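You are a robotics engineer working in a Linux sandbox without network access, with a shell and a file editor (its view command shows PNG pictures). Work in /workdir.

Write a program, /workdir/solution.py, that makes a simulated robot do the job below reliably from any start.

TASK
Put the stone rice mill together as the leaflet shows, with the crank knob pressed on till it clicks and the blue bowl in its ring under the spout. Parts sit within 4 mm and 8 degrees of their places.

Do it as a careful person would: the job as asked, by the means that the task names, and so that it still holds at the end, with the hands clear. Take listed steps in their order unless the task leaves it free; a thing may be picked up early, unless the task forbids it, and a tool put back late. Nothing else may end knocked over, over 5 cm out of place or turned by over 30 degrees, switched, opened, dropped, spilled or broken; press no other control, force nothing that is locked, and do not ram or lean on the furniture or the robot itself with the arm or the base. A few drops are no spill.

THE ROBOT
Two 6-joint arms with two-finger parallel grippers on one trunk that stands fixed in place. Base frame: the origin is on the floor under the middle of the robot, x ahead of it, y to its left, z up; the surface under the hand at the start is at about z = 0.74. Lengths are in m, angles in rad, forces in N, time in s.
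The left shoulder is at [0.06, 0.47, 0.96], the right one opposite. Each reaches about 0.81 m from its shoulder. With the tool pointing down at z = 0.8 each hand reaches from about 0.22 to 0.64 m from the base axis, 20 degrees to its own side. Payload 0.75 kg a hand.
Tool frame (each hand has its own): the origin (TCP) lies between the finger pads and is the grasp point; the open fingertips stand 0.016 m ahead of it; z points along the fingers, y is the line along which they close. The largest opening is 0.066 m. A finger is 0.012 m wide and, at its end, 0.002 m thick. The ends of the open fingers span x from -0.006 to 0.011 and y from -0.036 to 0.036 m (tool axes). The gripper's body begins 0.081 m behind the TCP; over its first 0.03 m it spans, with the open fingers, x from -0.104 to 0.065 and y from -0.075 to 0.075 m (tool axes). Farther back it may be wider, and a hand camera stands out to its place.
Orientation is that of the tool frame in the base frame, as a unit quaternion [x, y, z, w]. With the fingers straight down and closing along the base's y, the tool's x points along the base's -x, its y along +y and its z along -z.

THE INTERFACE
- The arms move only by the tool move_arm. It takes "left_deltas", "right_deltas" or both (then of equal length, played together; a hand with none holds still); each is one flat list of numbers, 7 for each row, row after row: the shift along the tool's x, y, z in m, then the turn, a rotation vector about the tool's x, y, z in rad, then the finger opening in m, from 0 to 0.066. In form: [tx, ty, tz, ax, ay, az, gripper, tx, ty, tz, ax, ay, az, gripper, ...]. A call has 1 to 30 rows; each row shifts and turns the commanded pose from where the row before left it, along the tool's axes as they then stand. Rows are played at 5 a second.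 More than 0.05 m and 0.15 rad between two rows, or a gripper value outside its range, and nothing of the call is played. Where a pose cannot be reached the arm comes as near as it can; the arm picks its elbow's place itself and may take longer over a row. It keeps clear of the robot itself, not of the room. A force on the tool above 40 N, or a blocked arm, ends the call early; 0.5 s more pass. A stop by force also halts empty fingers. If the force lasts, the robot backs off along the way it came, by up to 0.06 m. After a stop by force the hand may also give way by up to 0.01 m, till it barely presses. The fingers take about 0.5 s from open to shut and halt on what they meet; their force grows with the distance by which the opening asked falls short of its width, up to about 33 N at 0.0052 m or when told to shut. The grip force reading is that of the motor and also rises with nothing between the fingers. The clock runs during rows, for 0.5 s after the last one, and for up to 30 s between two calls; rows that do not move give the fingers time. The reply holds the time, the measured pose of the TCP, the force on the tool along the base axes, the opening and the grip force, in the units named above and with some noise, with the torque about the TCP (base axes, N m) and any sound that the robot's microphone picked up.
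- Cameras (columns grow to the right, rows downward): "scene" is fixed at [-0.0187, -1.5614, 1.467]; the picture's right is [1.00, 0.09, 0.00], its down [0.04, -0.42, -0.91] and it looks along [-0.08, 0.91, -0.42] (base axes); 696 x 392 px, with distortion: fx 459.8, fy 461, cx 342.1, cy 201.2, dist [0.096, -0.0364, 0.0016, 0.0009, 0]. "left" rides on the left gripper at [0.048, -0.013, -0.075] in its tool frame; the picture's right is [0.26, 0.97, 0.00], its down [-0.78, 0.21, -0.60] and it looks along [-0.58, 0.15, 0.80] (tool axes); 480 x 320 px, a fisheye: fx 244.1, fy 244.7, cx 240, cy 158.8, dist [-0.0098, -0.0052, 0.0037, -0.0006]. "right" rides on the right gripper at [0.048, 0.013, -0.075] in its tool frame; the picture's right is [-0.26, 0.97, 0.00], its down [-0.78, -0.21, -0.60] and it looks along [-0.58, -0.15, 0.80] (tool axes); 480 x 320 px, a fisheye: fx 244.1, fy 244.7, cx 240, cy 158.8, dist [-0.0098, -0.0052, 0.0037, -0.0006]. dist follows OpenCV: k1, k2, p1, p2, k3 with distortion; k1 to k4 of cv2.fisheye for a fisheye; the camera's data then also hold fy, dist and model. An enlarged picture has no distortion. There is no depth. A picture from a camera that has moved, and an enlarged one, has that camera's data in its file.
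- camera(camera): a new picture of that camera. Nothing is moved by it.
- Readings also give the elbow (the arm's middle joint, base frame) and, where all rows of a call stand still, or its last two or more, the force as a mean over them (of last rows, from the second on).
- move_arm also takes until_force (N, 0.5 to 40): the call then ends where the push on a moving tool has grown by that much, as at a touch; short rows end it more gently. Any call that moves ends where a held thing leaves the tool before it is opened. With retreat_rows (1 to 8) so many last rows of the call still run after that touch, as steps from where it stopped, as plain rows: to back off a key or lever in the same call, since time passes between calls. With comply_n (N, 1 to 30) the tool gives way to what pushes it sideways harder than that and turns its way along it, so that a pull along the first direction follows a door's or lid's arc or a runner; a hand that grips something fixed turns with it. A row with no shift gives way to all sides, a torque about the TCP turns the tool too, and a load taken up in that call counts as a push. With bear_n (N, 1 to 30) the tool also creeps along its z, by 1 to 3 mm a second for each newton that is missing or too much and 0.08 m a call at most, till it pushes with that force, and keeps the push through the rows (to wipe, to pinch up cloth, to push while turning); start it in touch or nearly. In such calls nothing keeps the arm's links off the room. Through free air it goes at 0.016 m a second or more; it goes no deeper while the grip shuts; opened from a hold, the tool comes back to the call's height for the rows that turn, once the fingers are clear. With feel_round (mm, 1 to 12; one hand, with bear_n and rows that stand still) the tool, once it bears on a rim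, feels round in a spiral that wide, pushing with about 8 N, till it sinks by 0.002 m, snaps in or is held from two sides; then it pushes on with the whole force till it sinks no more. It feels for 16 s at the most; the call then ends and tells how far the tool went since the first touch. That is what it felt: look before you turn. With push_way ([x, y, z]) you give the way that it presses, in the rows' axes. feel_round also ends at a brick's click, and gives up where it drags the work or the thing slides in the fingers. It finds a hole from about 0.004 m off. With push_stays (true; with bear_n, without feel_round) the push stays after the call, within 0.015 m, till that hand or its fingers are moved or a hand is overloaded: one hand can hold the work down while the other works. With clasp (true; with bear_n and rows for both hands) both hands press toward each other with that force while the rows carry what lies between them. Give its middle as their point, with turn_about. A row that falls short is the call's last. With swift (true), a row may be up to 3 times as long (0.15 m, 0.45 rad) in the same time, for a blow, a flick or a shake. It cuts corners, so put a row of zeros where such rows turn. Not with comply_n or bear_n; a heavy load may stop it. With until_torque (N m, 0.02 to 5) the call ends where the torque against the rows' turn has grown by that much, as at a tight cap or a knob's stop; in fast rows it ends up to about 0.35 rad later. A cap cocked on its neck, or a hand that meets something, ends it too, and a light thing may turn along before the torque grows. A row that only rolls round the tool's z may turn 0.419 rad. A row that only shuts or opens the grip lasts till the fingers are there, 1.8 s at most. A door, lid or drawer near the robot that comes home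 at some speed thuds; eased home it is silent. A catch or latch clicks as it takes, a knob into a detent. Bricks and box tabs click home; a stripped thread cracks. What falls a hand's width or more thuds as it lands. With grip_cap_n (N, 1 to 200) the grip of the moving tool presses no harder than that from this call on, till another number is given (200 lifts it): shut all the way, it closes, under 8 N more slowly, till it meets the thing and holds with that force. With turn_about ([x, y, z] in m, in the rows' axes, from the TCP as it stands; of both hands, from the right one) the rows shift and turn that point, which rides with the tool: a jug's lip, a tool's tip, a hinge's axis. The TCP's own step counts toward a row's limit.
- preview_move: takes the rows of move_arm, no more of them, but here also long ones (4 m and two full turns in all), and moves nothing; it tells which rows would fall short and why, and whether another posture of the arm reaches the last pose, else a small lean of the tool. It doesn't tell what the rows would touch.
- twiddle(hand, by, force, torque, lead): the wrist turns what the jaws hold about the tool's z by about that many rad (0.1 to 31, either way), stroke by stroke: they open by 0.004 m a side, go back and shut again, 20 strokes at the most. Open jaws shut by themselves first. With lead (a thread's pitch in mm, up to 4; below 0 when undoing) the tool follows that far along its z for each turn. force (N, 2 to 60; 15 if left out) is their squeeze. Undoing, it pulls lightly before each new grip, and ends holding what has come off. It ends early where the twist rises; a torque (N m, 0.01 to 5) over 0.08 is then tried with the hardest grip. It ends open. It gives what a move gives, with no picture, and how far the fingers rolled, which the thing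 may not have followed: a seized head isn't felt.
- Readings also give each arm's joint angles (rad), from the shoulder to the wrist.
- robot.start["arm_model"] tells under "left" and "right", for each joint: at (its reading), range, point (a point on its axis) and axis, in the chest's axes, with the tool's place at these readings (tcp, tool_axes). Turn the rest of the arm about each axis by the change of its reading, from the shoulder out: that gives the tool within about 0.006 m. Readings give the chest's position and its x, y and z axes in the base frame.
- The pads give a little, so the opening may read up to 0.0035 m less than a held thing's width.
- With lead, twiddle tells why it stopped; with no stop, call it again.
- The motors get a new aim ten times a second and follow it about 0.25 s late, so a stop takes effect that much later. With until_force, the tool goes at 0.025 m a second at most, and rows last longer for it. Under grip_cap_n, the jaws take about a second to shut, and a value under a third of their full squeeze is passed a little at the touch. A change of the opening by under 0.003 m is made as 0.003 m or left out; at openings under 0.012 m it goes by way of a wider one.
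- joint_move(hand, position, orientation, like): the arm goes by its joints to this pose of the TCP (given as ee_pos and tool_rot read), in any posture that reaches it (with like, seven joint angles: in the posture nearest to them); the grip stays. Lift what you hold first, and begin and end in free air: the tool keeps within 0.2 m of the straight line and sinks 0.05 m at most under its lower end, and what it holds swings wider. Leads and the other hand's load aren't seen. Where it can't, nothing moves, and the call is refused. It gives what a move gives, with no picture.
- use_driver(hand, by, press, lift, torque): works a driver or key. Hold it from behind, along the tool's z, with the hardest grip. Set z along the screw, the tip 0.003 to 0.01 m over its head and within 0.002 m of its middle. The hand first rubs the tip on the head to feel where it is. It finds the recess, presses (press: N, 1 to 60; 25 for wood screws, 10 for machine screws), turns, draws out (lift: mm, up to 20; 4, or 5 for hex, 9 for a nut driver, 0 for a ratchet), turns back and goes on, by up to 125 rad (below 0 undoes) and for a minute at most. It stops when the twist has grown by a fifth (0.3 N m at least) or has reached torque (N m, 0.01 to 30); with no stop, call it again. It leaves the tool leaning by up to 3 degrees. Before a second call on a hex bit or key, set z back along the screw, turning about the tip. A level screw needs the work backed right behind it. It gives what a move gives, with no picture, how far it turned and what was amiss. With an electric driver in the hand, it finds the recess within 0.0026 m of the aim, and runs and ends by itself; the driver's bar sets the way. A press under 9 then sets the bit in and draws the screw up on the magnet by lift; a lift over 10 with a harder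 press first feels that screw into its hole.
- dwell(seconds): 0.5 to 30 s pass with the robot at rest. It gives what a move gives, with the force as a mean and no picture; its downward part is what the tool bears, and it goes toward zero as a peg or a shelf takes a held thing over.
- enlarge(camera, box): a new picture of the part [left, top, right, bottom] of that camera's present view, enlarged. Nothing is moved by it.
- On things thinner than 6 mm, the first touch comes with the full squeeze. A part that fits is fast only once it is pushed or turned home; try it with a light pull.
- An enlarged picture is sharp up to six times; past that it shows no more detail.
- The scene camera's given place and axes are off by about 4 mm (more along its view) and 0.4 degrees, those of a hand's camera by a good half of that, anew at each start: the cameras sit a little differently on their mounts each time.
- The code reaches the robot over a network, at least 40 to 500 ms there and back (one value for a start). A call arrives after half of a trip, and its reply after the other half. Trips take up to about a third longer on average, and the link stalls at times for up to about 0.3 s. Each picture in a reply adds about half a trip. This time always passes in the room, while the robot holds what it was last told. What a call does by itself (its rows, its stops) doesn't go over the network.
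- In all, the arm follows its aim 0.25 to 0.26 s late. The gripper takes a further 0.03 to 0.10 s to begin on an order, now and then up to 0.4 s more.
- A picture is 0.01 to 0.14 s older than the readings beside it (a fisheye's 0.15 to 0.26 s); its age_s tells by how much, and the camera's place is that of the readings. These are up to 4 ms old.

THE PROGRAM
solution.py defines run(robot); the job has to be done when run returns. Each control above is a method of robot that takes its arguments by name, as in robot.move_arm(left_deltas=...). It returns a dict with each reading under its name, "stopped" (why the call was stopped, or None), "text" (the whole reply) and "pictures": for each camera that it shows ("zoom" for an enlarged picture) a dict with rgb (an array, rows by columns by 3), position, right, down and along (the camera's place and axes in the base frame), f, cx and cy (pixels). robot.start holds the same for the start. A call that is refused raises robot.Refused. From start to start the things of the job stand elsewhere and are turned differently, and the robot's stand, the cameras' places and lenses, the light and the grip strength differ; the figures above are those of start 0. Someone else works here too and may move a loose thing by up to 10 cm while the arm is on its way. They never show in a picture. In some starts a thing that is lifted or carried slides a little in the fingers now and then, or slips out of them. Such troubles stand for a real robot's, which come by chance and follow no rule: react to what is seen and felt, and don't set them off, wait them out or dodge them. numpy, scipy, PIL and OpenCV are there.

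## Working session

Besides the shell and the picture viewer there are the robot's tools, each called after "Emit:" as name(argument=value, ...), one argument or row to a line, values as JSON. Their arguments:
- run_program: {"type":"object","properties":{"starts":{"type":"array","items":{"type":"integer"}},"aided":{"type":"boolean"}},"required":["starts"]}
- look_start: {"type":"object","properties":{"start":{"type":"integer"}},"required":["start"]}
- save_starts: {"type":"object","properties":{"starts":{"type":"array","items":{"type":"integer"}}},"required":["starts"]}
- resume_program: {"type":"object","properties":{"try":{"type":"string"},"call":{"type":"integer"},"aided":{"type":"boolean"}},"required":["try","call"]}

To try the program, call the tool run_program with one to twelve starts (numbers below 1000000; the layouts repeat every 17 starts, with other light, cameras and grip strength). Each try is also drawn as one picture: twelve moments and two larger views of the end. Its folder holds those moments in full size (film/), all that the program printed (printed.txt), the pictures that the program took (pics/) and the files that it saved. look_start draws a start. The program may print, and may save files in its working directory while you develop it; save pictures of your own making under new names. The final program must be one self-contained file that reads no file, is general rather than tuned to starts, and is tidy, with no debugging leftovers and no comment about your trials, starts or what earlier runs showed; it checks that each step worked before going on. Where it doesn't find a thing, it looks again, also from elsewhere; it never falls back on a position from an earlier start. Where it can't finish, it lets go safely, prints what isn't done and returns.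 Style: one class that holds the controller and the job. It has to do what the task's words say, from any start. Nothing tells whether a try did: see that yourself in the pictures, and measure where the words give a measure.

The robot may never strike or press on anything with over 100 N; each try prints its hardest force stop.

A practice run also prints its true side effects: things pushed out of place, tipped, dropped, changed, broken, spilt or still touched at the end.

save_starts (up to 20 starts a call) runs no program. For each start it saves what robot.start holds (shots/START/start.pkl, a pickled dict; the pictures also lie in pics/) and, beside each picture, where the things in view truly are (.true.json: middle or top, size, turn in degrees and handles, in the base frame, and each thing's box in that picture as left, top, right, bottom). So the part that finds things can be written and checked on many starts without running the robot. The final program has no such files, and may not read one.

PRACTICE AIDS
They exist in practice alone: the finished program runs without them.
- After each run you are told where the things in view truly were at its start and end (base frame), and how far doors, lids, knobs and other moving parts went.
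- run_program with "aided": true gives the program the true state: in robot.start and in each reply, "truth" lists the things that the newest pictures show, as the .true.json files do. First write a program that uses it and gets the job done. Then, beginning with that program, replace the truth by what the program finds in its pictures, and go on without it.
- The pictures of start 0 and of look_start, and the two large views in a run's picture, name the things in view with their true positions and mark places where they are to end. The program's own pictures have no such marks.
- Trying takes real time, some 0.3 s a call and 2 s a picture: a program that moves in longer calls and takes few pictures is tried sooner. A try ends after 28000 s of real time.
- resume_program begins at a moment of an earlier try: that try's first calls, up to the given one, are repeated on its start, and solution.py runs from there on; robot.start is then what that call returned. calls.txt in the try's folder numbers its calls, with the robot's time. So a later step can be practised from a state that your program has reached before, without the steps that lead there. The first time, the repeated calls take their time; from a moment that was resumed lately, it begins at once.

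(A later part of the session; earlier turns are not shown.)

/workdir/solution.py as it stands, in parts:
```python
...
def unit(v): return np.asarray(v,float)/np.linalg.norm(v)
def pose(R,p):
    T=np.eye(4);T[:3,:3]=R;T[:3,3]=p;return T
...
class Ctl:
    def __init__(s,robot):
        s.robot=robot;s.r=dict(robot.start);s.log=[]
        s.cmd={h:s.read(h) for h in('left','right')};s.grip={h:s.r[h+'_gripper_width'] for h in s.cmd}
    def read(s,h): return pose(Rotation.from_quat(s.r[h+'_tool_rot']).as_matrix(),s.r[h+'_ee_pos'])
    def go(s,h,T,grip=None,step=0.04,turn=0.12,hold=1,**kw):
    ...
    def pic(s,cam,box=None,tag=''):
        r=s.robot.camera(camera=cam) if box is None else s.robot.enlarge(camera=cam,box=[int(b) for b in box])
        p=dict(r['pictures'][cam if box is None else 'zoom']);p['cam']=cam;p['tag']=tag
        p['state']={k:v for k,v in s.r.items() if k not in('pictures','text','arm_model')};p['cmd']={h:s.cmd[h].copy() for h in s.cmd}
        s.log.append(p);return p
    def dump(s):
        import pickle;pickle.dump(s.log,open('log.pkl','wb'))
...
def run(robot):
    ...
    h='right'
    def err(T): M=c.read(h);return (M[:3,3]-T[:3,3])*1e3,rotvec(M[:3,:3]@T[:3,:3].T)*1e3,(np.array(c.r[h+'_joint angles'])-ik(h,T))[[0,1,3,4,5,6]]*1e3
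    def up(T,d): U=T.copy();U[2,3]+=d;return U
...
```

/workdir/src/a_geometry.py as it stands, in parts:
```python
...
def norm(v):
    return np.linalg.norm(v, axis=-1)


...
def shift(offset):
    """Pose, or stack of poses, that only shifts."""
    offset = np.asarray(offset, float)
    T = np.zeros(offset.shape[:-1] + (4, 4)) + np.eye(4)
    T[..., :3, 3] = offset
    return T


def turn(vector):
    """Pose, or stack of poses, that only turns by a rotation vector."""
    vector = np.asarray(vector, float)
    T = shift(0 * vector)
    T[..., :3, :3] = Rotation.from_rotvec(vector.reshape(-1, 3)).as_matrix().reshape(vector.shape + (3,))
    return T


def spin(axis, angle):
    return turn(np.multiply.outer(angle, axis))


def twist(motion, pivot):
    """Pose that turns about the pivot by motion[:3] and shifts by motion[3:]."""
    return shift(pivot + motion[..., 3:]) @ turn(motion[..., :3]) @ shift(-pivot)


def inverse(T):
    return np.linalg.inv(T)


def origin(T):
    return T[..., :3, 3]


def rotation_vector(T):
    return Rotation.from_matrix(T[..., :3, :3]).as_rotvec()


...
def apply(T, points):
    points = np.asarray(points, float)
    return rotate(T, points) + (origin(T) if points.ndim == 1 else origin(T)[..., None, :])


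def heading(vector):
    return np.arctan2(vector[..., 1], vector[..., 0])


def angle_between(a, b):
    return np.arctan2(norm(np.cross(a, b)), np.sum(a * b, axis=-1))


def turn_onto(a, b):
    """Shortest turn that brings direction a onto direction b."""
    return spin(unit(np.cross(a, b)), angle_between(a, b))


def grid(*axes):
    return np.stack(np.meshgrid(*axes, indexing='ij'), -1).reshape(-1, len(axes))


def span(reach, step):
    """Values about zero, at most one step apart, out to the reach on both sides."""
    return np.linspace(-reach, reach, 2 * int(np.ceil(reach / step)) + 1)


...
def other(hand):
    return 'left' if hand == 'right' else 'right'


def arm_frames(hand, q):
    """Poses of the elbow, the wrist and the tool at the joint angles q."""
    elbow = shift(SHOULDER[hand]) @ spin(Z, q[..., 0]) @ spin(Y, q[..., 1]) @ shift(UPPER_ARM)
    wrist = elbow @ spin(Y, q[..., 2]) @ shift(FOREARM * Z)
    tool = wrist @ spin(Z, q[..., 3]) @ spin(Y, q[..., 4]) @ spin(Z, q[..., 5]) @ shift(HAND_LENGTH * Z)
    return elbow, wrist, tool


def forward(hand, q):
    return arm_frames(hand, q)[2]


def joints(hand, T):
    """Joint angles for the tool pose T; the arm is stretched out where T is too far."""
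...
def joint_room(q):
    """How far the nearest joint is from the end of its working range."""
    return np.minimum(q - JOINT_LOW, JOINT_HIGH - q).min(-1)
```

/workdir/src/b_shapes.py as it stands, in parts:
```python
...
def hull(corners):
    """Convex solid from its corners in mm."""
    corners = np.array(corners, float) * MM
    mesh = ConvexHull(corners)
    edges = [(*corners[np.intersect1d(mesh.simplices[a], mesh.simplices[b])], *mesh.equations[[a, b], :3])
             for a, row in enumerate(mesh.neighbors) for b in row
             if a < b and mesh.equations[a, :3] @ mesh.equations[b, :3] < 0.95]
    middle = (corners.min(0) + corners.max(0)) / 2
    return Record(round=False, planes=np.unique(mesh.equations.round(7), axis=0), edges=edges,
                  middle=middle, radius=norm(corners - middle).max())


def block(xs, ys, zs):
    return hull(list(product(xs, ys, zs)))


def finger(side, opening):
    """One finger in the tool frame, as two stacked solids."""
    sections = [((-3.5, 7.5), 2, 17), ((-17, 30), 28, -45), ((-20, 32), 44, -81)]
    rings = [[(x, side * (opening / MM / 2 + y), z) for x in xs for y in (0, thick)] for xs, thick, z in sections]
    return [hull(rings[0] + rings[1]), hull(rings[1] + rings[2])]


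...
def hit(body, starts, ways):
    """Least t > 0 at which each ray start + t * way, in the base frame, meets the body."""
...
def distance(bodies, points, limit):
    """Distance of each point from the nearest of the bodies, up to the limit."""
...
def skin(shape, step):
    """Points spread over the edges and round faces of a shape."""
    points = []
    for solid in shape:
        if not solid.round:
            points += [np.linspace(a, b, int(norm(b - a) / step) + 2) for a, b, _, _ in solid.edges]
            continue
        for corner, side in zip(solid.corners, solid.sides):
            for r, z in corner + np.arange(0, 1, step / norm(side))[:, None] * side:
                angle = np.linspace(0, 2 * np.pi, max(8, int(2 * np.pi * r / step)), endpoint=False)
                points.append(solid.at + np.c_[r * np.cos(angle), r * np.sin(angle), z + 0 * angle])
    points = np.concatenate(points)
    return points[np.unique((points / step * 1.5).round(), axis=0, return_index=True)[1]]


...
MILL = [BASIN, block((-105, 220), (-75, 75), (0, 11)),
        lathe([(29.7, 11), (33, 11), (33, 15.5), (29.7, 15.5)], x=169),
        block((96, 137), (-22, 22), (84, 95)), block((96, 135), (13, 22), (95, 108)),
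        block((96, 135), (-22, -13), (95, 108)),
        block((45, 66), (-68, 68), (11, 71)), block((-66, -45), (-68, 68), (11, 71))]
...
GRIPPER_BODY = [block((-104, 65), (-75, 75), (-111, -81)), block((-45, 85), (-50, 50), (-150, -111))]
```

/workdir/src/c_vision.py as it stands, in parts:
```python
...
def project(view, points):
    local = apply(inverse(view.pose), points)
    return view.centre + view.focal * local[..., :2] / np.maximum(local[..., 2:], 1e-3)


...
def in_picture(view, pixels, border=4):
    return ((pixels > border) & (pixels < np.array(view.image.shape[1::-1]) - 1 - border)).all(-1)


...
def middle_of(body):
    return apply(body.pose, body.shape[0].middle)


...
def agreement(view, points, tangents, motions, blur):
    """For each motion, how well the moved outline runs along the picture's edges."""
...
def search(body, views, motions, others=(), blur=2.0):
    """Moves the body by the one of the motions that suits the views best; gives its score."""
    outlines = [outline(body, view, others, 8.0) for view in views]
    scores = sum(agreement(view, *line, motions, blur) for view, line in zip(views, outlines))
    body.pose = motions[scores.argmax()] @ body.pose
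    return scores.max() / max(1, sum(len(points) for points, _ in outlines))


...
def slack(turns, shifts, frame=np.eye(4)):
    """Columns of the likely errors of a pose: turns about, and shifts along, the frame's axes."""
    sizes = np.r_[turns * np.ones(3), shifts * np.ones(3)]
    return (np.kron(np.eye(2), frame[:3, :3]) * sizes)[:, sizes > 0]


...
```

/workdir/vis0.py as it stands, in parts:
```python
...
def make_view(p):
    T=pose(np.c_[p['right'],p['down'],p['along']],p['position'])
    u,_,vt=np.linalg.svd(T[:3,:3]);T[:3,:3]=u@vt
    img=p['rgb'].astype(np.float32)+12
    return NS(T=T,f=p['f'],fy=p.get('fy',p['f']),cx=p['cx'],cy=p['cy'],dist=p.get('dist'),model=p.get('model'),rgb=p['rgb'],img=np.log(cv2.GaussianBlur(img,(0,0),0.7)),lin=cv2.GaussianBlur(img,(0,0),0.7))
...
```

View /tmp/a.png

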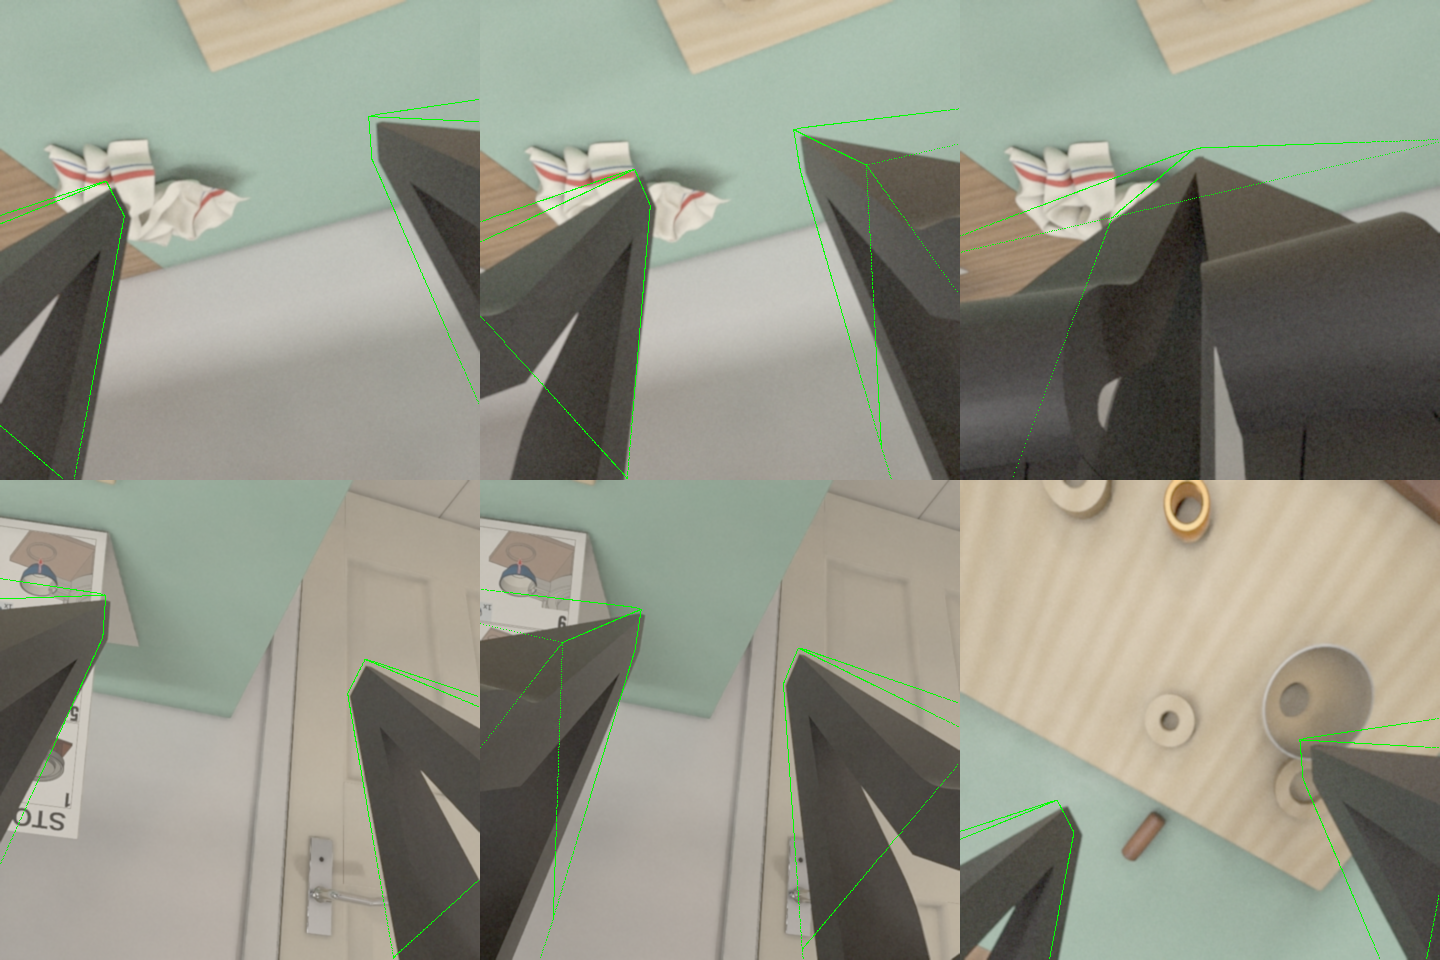

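```bash
cd /workdir/src && python3 - <<'E'
s=open('b_shapes.py').read()
s=s.replace("sections = [((-3.5, 7.5), 2, 17), ((-17, 30), 28, -45), ((-20, 32), 44, -81)]","sections = [((-3.5, 7.5), 2, 16.5), ((-15, 25), 27, -45), ((-20, 30), 44, -81)]")
s=s.replace("edges=edges,\n                  middle=middle,","edges=edges,\n                  faces=corners[mesh.simplices], middle=middle,")
s=s.replace('"""Points spread over the edges and round faces of a shape."""','"""Points spread over the surface of a shape."""')
s=s.replace("""            points += [np.linspace(a, b, int(norm(b - a) / step) + 2) for a, b, _, _ in solid.edges]
""","""            points += [np.linspace(a, b, int(norm(b - a) / step) + 2) for a, b, _, _ in solid.edges]
            for a, b, c in solid.faces:
                shares = grid(*(np.linspace(0, 1, int(norm(end - a) / step) + 2) for end in (b, c)))
                points.append(a + shares[shares.sum(1) <= 1] @ [b - a, c - a])
""")
s=s.replace("points / step * 1.5","points / step")
open('b_shapes.py','w').write(s)
E
cat > e_planning.py <<'E'


# ---------------------------------------------------------------- planning

SIGHT = unit(np.array([-0.48, 0.0, 0.88]))  # the hand camera's clearest way, between the fingers
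CAMERA = np.array([0.048, 0.0, -0.075])
WIDE_OPEN = 0.066
FINGER_TIP = 16.5 * MM
FINGER_SKIN = np.r_[[(x * MM, y * MM, FINGER_TIP) for x in (-3.5, 7.5) for y in (0, 2)], skin(finger(1, 0), 9 * MM)]
BODY_SKIN = skin(GRIPPER_BODY, 22 * MM)
FOREARM_SHAPE = [block((-40, 40), (-40, 40), (-340, 40))]
WRIST_SHAPE = [block((-40, 40), (-40, 40), (-220, -150))]


def gripper_points(opening):
    one = FINGER_SKIN + opening / 2 * Y
    return np.r_[one, one * [1, -1, 1], BODY_SKIN]


def gripper_body(T, opening):
    return Record(shape=finger(1, opening) + finger(-1, opening) + GRIPPER_BODY + WRIST_SHAPE, pose=T)


def arm_bodies(hand, T, opening):
    return [gripper_body(T, opening), Record(shape=FOREARM_SHAPE, pose=arm_frames(hand, joints(hand, T))[1])]


def clearance(hand, poses, opening, bodies, load=None, limit=0.03):
    """Room around the arm and its load at each tool pose, beyond a margin that grows up the hand."""
    points = gripper_points(opening)
    margins = np.minimum(0.07 * (FINGER_TIP - points[:, 2]), 10 * MM)
    if load is not None:
        points, margins = np.r_[points, load], np.r_[margins, np.zeros(len(load))]
    room = (distance(bodies, apply(poses, points), limit + 10 * MM) - margins).min(-1)
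    elbow, wrist, tool = (origin(T) for T in arm_frames(hand, joints(hand, poses)))
    links = np.concatenate([np.linspace(elbow, wrist, 8), np.linspace(wrist, 0.7 * wrist + 0.3 * tool, 3)])
    return np.minimum(room, distance(bodies, links, limit + 0.05).min(0) - 0.05)


def strain(hand, poses):
    """Cost of the arm's posture at each pose; infinite out of reach."""
    q = joints(hand, poses)
    cost = 0.3 * abs(q[..., 3]) + 0.15 * abs(q[..., 5]) + 6 * np.maximum(0.95 - q[..., 2], 0) ** 2
    return np.where(joint_room(q) > 0, cost + 3 * np.maximum(0.25 - joint_room(q), 0), np.inf)


def viewpoints(hand, target, options):
    """Tool poses that look at the target, for rows of (distance, bearing, elevation, roll).

    The bearing counts from the way from the shoulder to the target.
    """
    reach, bearing, elevation, roll = np.transpose(options)
    line = spin(Z, heading(target - SHOULDER[hand]) + bearing) @ spin(Y, np.pi / 2 + elevation) @ spin(Z, roll)
    return shift(target) @ line @ shift(-np.multiply.outer(reach, Z)) @ turn_onto(SIGHT, Z) @ shift(-CAMERA)


def straight(start, end, step=5 * MM):
    """Poses along a straight line, without the first."""
    motion = np.r_[rotation_vector(end @ inverse(start)), origin(end) - origin(start)]
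    count = int(max(norm(motion[3:]) / step, norm(motion[:3]) / (5 * step))) + 1
    return twist(np.outer(np.arange(1, count + 1) / count, motion), origin(start)) @ start


def sweep(hand, start, end):
    """Poses along which the joints turn evenly while the tool's height changes evenly."""
    a, b = joints(hand, start), joints(hand, end)
    count = int(max(abs(b - a).max() / 0.06, norm(origin(end) - origin(start)) / 0.012)) + 1
    shares = np.arange(1, count + 1)[:, None] / count
    poses = forward(hand, a + shares * (b - a))
    level = poses.copy()
    level[:, 2, 3] = start[2, 3] + shares[:, 0] * (end[2, 3] - start[2, 3])
    return level if joint_room(joints(hand, level)).min() > -0.1 else poses


def raised(hand, T, height, drawn_in=0.0):
    """The pose lifted to a height and drawn toward the shoulder, further if reach demands it."""
    inward = unit((SHOULDER[hand] - origin(T)) * [1, 1, 0])
    poses = shift(max(height - T[2, 3], 0) * Z + np.outer(drawn_in + np.arange(0, 0.2, 0.005), inward)) @ T
    return poses[np.argmax(joint_room(joints(hand, poses)) > 0)]


def route(hand, start, end, opening, bodies, load=None):
    """The lowest way between two tool poses that keeps clear of the bodies, or None."""
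    best, best_room = None, -2 * MM
    ends = clearance(hand, np.array([start, end]), opening, bodies, load)
    floor = min(start[2, 3], end[2, 3])
    for height, drawn_in in product((0, 0.03, 0.06, 0.1, 0.14, 0.19, 0.25, 0.32), (0, 0.06, 0.14)):
        if floor + height > 1.25:
            break
        a, b = (raised(hand, T, floor + height, drawn_in) for T in (start, end))
        path = np.concatenate([straight(start, a, 0.012), sweep(hand, a, b), straight(b, end, 0.012)])
        if joint_room(joints(hand, path)).min() < min(joint_room(joints(hand, start)), 0) - 0.1:
            continue
        near_ends = [room - 1 * MM + 0.15 * norm(origin(path) - origin(T)) for room, T in zip(ends, (start, end))]
        room = (clearance(hand, path, opening, bodies, load) - np.minimum(np.minimum(*near_ends), 0.018)).min()
        if room > 0:
            return path
        if room > best_room:
            best, best_room = path, room
    return best
E
cat > f_job.py <<'E'


# ----------------------------------------------------------------- the job

class Setback(Exception):
    """A step did not work out; it may be tried again."""


class MillAssembler:
    """Controls both arms and does the job."""

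    def __init__(self, robot):
        self.robot = robot
        self.readings = dict(robot.start)
        self.aim = {hand: self.read_pose(hand) for hand in HANDS}
        self.opening = dict.fromkeys(HANDS, WIDE_OPEN)
        self.lens = {hand: robot.start['pictures'][hand] for hand in HANDS}
        self.mount = {hand: inverse(self.aim[hand]) @ self.told_pose(self.lens[hand]) for hand in HANDS}
        self.errors = {hand: np.zeros(12) for hand in HANDS}  # six of the joints, six of the camera's mount
        self.white = {hand: np.ones(3) for hand in HANDS}
        self.table = Record(shape=[block((150, 1000), (-1000, 1000), (-40, 0))], pose=shift(0.74 * Z))
        self.mill = Record(shape=MILL, pose=None)
        self.fixtures = []
        self.parts = {}
        self.held = {hand: None for hand in HANDS}

    # ---- readings

    def read_pose(self, hand):
        rotation = Rotation.from_quat(self.readings[hand + '_tool_rot']).as_rotvec()
        return shift(self.readings[hand + '_ee_pos']) @ turn(rotation)

    @staticmethod
    def told_pose(picture):
        axes = Rotation.from_matrix(np.c_[picture['right'], picture['down'], picture['along']])
        return shift(picture['position']) @ turn(axes.as_rotvec())

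    def corrected(self, hand, T, sign=1):
        """The true tool pose for one as read or, with sign -1, the other way round."""
        return forward(hand, joints(hand, T) + sign * self.errors[hand][:6])

    def tool(self, hand):
        return self.corrected(hand, self.read_pose(hand))

    def camera_on(self, hand, tool):
        return tool @ self.mount[hand] @ twist(self.errors[hand][6:], np.zeros(3))

    def width(self, hand):
        return self.readings[hand + '_gripper_width']

    # ---- moving

    def play(self, hand, poses, **options):
        """Sends the hand through the true poses, one row each; gives the reason of a stop."""
        aims = self.corrected(hand, np.array(poses), -1)
        for first in range(0, len(aims), 30):
            rows = []
            for aim in aims[first:first + 30]:
                step = inverse(self.aim[hand]) @ aim
                motion = np.r_[origin(step), rotation_vector(step)]
                motion /= max(1, norm(motion[:3]) / 0.049, norm(motion[3:]) / 0.148)
                self.aim[hand] = self.aim[hand] @ shift(motion[:3]) @ turn(motion[3:])
                rows += [*motion.tolist(), self.opening[hand]]
            self.readings.update(self.robot.move_arm(**{hand + '_deltas': rows}, **options))
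            if self.readings['stopped']:
                self.aim[hand] = self.read_pose(hand)
                return self.readings['stopped']
        return None

    def aimed(self, hand):
        return self.corrected(hand, self.aim[hand])

    def follow(self, hand, path, speed=0.03, rest=1):
        """Goes along a dense path at up to speed metres a row, easing in and out."""
        path = np.concatenate([[self.aimed(hand)], path])
        steps = inverse(path[:-1]) @ path[1:]
        effort = np.maximum(norm(origin(steps)) / speed, norm(rotation_vector(steps)) / min(4 * speed, 0.12))
        marks = np.r_[0, np.cumsum(effort + 1e-9)]
        count = int(marks[-1] + 1.5) + 1
        pace = np.minimum(np.minimum(np.arange(1, count + 1), np.arange(count, 0, -1)) / 2.5, 1)
        places = np.interp(np.cumsum(pace) / pace.sum() * marks[-1], marks, np.arange(len(path)))
        index = np.minimum(places.astype(int), len(steps) - 1)
        shares = (places - index)[:, None]
        poses = path[index] @ shift(shares * origin(steps[index])) @ turn(shares * rotation_vector(steps[index]))
        stopped = self.play(hand, [*poses, *[path[-1]] * rest])
        if stopped:
            raise Setback(f'the {hand} arm was stopped: {stopped}')

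    def obstacles(self, hand, without=()):
        """Everything that the hand has to keep clear of."""
        bodies = [self.table, self.mill, *self.fixtures, *self.parts.values()]
        skipped = [*without, *self.held.values()]
        bodies = [body for body in bodies if body.pose is not None and not any(body is s for s in skipped)]
        return bodies + arm_bodies(other(hand), self.tool(other(hand)), self.width(other(hand)))

    def travel(self, hand, goal, speed=0.04):
        part = self.held[hand]
        load = apply(part.in_hand, part.skin) if part else None
        path = route(hand, self.aimed(hand), goal, self.width(hand), self.obstacles(hand), load)
        if path is None:
            raise Setback(f'the {hand} arm has no clear way')
        self.follow(hand, path, speed)

    def park(self, hand):
        """Draws the arm back to its own side."""
        side = np.sign(SHOULDER[hand][1])
        goal = shift([0.31, 0.42 * side, 1.08]) @ spin(Z, -0.2 * side) @ spin(Y, np.pi)
        if norm(origin(self.aimed(hand)) - origin(goal)) > 0.02:
            self.travel(hand, goal)
            aim = self.aim[hand]
            try:
                self.readings.update(self.robot.joint_move(
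                    hand=hand, position=origin(aim).tolist(), like=self.readings[hand + '_joint angles'],
                    orientation=Rotation.from_matrix(aim[:3, :3]).as_quat().tolist()))
            except self.robot.Refused:
                pass

    # ---- looking

    def look(self, hand, point, size):
        """An enlarged picture around the point, about size metres across there."""
        lens = self.lens[hand]
        local = apply(inverse(self.camera_on(hand, self.tool(hand))), point)
        middle = np.array([lens['cx'], lens['cy']]) + lens['f'] * angle_between(local, Z) * unit(local[:2])
        half = np.clip(lens['f'] * np.arctan(size / 2 / norm(local)), 36, 155)
        middle = np.clip(middle, half, np.array(lens['rgb'].shape[1::-1]) - half)
        box = np.r_[middle - half, middle + half].round().astype(int).tolist()
        picture = self.robot.enlarge(camera=hand, box=box)['pictures']['zoom']
        read = self.told_pose(picture) @ inverse(self.mount[hand])
        tool = self.corrected(hand, read)
        fingers = Record(shape=finger(1, self.width(hand)) + finger(-1, self.width(hand)), pose=tool)
        return Record(hand=hand, read=read, tool=tool, pose=self.camera_on(hand, tool), directions={},
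                      focal=np.array([picture['f'], picture.get('fy', picture['f'])]),
                      centre=np.array([picture['cx'], picture['cy']]), white=self.white[hand],
                      image=cv2.GaussianBlur(picture['rgb'].astype(np.float32) + 12, (0, 0), 0.7),
                      blockers=[fingers, *arm_bodies(other(hand), self.tool(other(hand)), self.width(other(hand)))])

    def go_to_see(self, hand, target, options):
        """Moves to the first viewpoint that is within reach and clear; tells whether there was one."""
        poses = viewpoints(hand, target, np.array(options, float) * [1, DEG, DEG, DEG])
        poses = poses[strain(hand, poses) < 2]
        poses = poses[clearance(hand, poses, self.width(hand), self.obstacles(hand)) > 0.025]
        for T in poses[:3]:
            try:
                self.travel(hand, T)
                return True
            except Setback:
                pass
        return False

    # ---- calibrating

    def find_mill(self, hand):
        """Looks for the mill base all over the table, from one place after another."""
        for y, bearing in ((0.05, 0), (-0.15, 15), (0.25, -15), (-0.3, -15), (0.4, 15)):
            target = np.array([0.52, y, 0.86])
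            if self.go_to_see(hand, target, [(d, bearing, e, 0) for e in (55, 45, 35) for d in (0.38, 0.42, 0.46)]):
                mill = spot_mill(self.look(hand, target, 0.7), self.table.pose[2, 3] + 12 * MM)
                if mill.match > 0.5:
                    self.mill.pose = shift(origin(mill.pose) * [1, 1, 0] + (self.table.pose[2, 3] + 12 * MM) * Z) \
                        @ spin(Z, heading(mill.pose[:3, 0]))
                    return
        raise Setback('the mill base was not found')

    def calibrate(self):
        """Learns the errors of the joints and camera mounts from views of the mill base."""
        sightings = []
        self.park('right')
        self.find_mill('left')
        for hand in HANDS:
            self.park(other(hand))
            stations = [(0, 50, 0), (35, 40, 35), (30, 65, -35), (-10, 30, -40), (-35, 45, 30), (-30, 65, -30),
                        (0, 28, 0), (0, 68, 40), (15, 50, 0), (-15, 55, 10), (20, 32, -15), (-20, 35, 15)]
            count = 0
            for i, (bearing, elevation, roll) in enumerate(stations):
                target = apply(self.mill.pose, [0.02, 0, 0.1])
                options = [(d, bearing * k, elevation * k + 35 * (1 - k), roll)
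                           for k in (1, 0.75, 0.5, 0.25) for d in ((0.26, 0.3, 0.35, 0.4), (0.34, 0.4, 0.46))[i % 2]]
                if count < 8 and self.go_to_see(hand, target, options):
                    view = self.look(hand, target, 0.36)
                    mill = sight_mill(view, self.mill.pose, 0.04 if count > 1 else 0.16)
                    if mill.match > 0.5:
                        sightings.append((view, inverse(view.pose) @ mill.pose))
                        self.solve_errors(sightings)
                        count += 1
            if count < 5:
                raise Setback(f'the {hand} arm could not be calibrated')
            self.white[hand] = np.median([bed_colour(*s) for s in sightings if s[0].hand == hand], axis=0)
        self.table.pose = shift((self.mill.pose[2, 3] - 12 * MM) * Z)

    def solve_errors(self, sightings):
        """Sets the arms' errors and the mill's place to what explains the sightings best."""
        expected = np.r_[[3 * DEG] * 6, [0.3 * DEG] * 3, [2 * MM] * 3]
        height = self.table.pose[2, 3] + 12 * MM
        by_hand = {hand: [(view.read, seen) for view, seen in sightings if view.hand == hand] for hand in HANDS}

        def misfit(x):
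            self.errors = {'left': x[:12], 'right': x[12:24]}
            self.mill.pose = shift(x[24:27]) @ spin(Z, x[27])
            terms = [x[:12] / expected, x[12:24] / expected, [(x[26] - height) / (2 * MM)]]
            for hand, pairs in by_hand.items():
                if pairs:
                    read, seen = np.swapaxes(pairs, 0, 1)
                    error = inverse(self.mill.pose) @ self.camera_on(hand, self.corrected(hand, read)) @ seen
                    terms += [rotation_vector(error).ravel() / (0.25 * DEG),
                              (apply(error, 0.1 * Z) - 0.1 * Z).ravel() / (0.6 * MM)]
            return np.concatenate(terms)

        guess = np.r_[self.errors['left'], self.errors['right'], origin(self.mill.pose), heading(self.mill.pose[:3, 0])]
        misfit(least_squares(misfit, guess, loss='soft_l1', x_scale=0.01, max_nfev=25).x)
E
cat > d_finding.py <<'E'


def sight_mill(view, guess, reach):
    """The mill base as one view shows it, when that camera may be turned by up to reach."""
    mill, eye = Record(shape=MILL, pose=guess), origin(view.pose)
    along = unit(middle_of(mill) - eye)
    across = unit(np.cross(along, Z))
    axes = np.array([across, np.cross(along, across), along])
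    for swing, step, roll, blur in ((reach, 0.012, reach / 2, 3.0), (0.02, 0.005, 0.025, 1.5)):
        options = grid(span(swing, step), span(swing, step), span(roll, 0.03), span(reach / 20, 0.008))
        search(mill, [view], twist(np.c_[options[:, :3] @ axes, np.outer(options[:, 3], along)], eye), blur=blur)
    for _ in range(2):
        fit([(mill, slack(3 * DEG, 10 * MM))], [view])
    return mill


def spot_mill(view, height):
    """The mill base anywhere on the table: first its round basin, then the way it is turned."""
    angles = np.linspace(0, 2 * np.pi, 48, endpoint=False)
    circle = np.c_[np.cos(angles), np.sin(angles), 0 * angles]
    points = np.concatenate([r * MM * circle + 112 * MM * Z for r in (100, 91, 64)])
    places = shift(grid(np.arange(0.25, 0.85, 0.006), np.arange(-0.55, 0.6, 0.006), height + span(0.025, 0.025)))
    places = places[in_picture(view, project(view, origin(places) + 0.11 * Z))]
    place = places[agreement(view, points, np.tile(np.cross(Z, circle), (3, 1)), places, 2.0).argmax()]
    turned = [Record(shape=MILL, pose=place @ spin(Z, yaw)) for yaw in np.arange(0, 360, 4) * DEG]
    nudges = shift(grid(span(4 * MM, 4 * MM), span(4 * MM, 4 * MM), [0]))
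    return sight_mill(view, max(turned, key=lambda mill: search(mill, [view], nudges, blur=3.0)).pose, 0.04)


def bed_colour(view, mill_in_camera):
    """Colour of the neutral grey bed stone, by which a camera's cast is taken out."""
    points = grid(span(0.04, 0.008), span(0.04, 0.008), [112 * MM])
    pixels = project(view, apply(view.pose @ mill_in_camera, points))
    column, row = pixels[in_picture(view, pixels)].astype(int).T
    return np.median(view.image[row, column], axis=0)
E
cd /workdir && cat > hooks.py <<'E'


# ======================= DEV HOOKS =======================
import pickle, time as _time, traceback
_log=open('log.txt','w')
def LOG(*a):
    with np.printoptions(precision=2,suppress=True,linewidth=200): print(*a,file=_log,flush=True)
def pack(v):
    d=dict(vars(v));d['image']=cv2.imencode('.png',np.clip(v.image-12+.5,0,255).astype(np.uint8))[1];d['directions']={};return d
E
cat > exp4.py <<'E'
def run(robot):
    m=MillAssembler(robot);V=[]
    look0=m.look
    def look(*a):
        v=look0(*a);V.append(v);v.tag='';return v
    m.look=look
    sm=sight_mill
    def sm2(*a):
        t=_time.time();r=sm(*a);LOG('sight',a[0].hand,round(r.match,2),r.seen,origin(r.pose),round(_time.time()-t,1));return r
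    globals()['sight_mill']=sm2
    try:
        t=_time.time();m.calibrate();LOG('calib',_time.time()-t,m.readings['time'],origin(m.mill.pose)*1e3,heading(m.mill.pose[:3,0])/DEG,m.white)
        for h in HANDS: LOG(h,m.errors[h][:9]/DEG,m.errors[h][9:]/MM)
        for v in V: v.tool=m.corrected(v.hand,v.read);v.pose=m.camera_on(v.hand,v.tool);v.blockers[0].pose=v.tool;v.white=m.white[v.hand];v.tag='calib'
        truth={t['name']:t for t in TRUTH[robot_layout(robot)]}
        for h in ('right','left'):
            m.park(other(h));s=np.sign(SHOULDER[h][1]);y0=m.mill.pose[1,3]
            for x,y in ((0.36,0.1),(0.6,0.25),(0.6,0.45),(0.36,0.38)):
                tg=np.array([x,y0+s*y,0.76])
                ok=m.go_to_see(h,tg,[(d,0,e,0) for e in (65,55,45,35) for d in (0.36,0.42)])
                LOG('survey',h,tg,ok)
                if not ok: continue
                v=m.look(h,tg,0.5);v.tag='survey'
                for n,t in truth.items():
                    c=np.array(t['centre'])
                    if n in('mill base','mill board'): continue
                    if in_picture(v,project(v,c),20) and min(hit(b,c,(origin(v.pose)-c)[None])[0] for b in (m.mill,*v.blockers))>1 and norm(c-tg)<0.2:
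                        w=m.look(h,c,max(t['size'])*1.5+0.03);w.tag=n
    except Exception: LOG(traceback.format_exc())
    pickle.dump(dict(views=[pack(v) for v in V],mill=m.mill.pose,errors=m.errors),open('data.pkl','wb'))
def robot_layout(robot):
    p=np.array(robot.start['left_ee_pos']+robot.start['right_ee_pos'])
    return int(np.argmin([norm(p-np.array(s)) for s in STARTS]))
E
python3 - <<'E'
import json,pickle
T=[];S=[]
for s in range(17):
    d={}
    for c in ['scene','left','right']:
        for t in json.load(open(f'/workdir/shots/{s}/pics/000_{c}.true.json'))['things']: t.pop('box',None);d[t['name']]=t
    T.append(list(d.values()));p=pickle.load(open(f'/workdir/shots/{s}/start.pkl','rb'));S.append(list(p['left_ee_pos'])+list(p['right_ee_pos']))
    print(s,len(d),end='; ')
open('/workdir/truth_dev.py','w').write('TRUTH=%r\nSTARTS=%r\n'%(T,S))
E
cat src/*.py hooks.py truth_dev.py exp4.py > solution.py; python3 -c "import solution as s;print(len(s.FINGER_SKIN),len(s.BODY_SKIN))"
```

```text
0 10; 1 10; 2 10; 3 10; 4 10; 5 10; 6 10; 7 10; 8 10; 9 10; 10 10; 11 10; 12 10; 13 10; 14 10; 15 10; 16 10; 181 186
```

Emit:
run_program(
  starts=[0],
)

```text
start 0: the program ran to its end; ended at 115 s after 69 calls; force stops 0; side effects: none; picture: runs/008_start0/film.png
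truly, at the start (base frame, m): mill base middle [0.482, -0.097, 0.808], turned -89.0 degrees; pivot peg middle [0.476, -0.524, 0.748], turned -7.0 degrees; bronze bush middle [0.401, -0.327, 0.761], turned -45.0 degrees; top stone middle [0.43, 0.173, 0.782], turned 87.0 degrees; crank pin middle [0.274, -0.318, 0.797], turned 160.0 degrees; crank grip middle [0.323, 0.091, 0.779], turned -126.0 degrees; rice hopper middle [0.516, -0.376, 0.785], turned 49.0 degrees; small blue bowl middle [0.304, -0.102, 0.773], turned -178.0 degrees; crank knob middle [0.311, 0.319, 0.762], turned 133.0 degrees; mill board middle [0.441, -0.071, 0.753], turned -89.0 degrees
truly, at the end (base frame, m): mill base middle [0.482, -0.097, 0.808], turned -89.0 degrees; pivot peg middle [0.476, -0.524, 0.748], turned -7.0 degrees; bronze bush middle [0.401, -0.327, 0.761], turned -45.0 degrees; top stone middle [0.43, 0.173, 0.782], turned 87.0 degrees; crank pin middle [0.274, -0.318, 0.797], turned 160.0 degrees; crank grip middle [0.323, 0.091, 0.779], turned -126.0 degrees; rice hopper middle [0.516, -0.376, 0.785], turned 49.0 degrees; small blue bowl middle [0.304, -0.102, 0.773], turned -178.0 degrees; crank knob middle [0.311, 0.319, 0.762], turned 133.0 degrees
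```

```bash
cd /workdir && cat runs/008_start0/log.txt | cut -c1-200; tail -5 runs/008_start0/calls.txt | cut -c1-200; grep -m2 joint_move runs/008_start0/calls.txt | cut -c1-400
```

```text
sight left 0.91 270 [ 0.46 -0.05  0.76] 0.2
sight left 0.87 664 [ 0.47 -0.05  0.75] 2.8
sight left 0.86 780 [ 0.49 -0.03  0.75] 2.6
sight left 0.89 697 [ 0.49 -0.03  0.75] 0.5
sight left 0.85 786 [ 0.49 -0.03  0.75] 0.4
sight left 0.88 619 [ 0.49 -0.03  0.75] 0.4
sight left 0.88 789 [ 0.49 -0.03  0.75] 0.4
sight left 0.82 671 [ 0.49 -0.03  0.75] 0.5
sight left 0.87 807 [ 0.49 -0.03  0.75] 0.4
sight right 0.87 688 [ 0.49 -0.04  0.75] 3.4
sight right 0.83 691 [ 0.48 -0.03  0.75] 3.0
sight right 0.86 622 [ 0.48 -0.03  0.75] 0.4
sight right 0.81 808 [ 0.48 -0.03  0.75] 0.6
sight right 0.86 669 [ 0.48 -0.04  0.75] 0.5
sight right 0.87 767 [ 0.48 -0.04  0.75] 0.3
sight right 0.82 626 [ 0.48 -0.04  0.75] 0.3
sight right 0.87 689 [ 0.48 -0.04  0.75] 0.5
calib 54.07058095932007 84.2 [481.51 -36.02 751.63] -88.58818052835397 {'left': array([137.42, 132.63, 122.16], dtype=float32), 'right': array([123.91, 118.65, 110.44], dtype=float32)}
left [-0.78  0.09  0.52  2.97 -0.93 -1.3  -0.01  0.16  0.08] [ 0.54 -0.36 -3.51]
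right [-0.19  0.16 -0.42  1.72  0.02  1.53  0.05 -0.25 -0.12] [-0.83 -1.17 -2.33]
survey right [ 0.36 -0.14  0.76] True
survey right [ 0.6  -0.29  0.76] True
survey right [ 0.6  -0.49  0.76] True
survey right [ 0.36 -0.42  0.76] True
survey left [0.36 0.06 0.76] True
survey left [0.6  0.21 0.76] True
survey left [0.6  0.41 0.76] True
survey left [0.36 0.34 0.76] True
65 111.2 s move_arm
66 111.4 s enlarge
67 114.0 s move_arm
68 114.2 s enlarge
69 114.6 s enlarge
2 3.0 s joint_move
22 47.5 s joint_move
```

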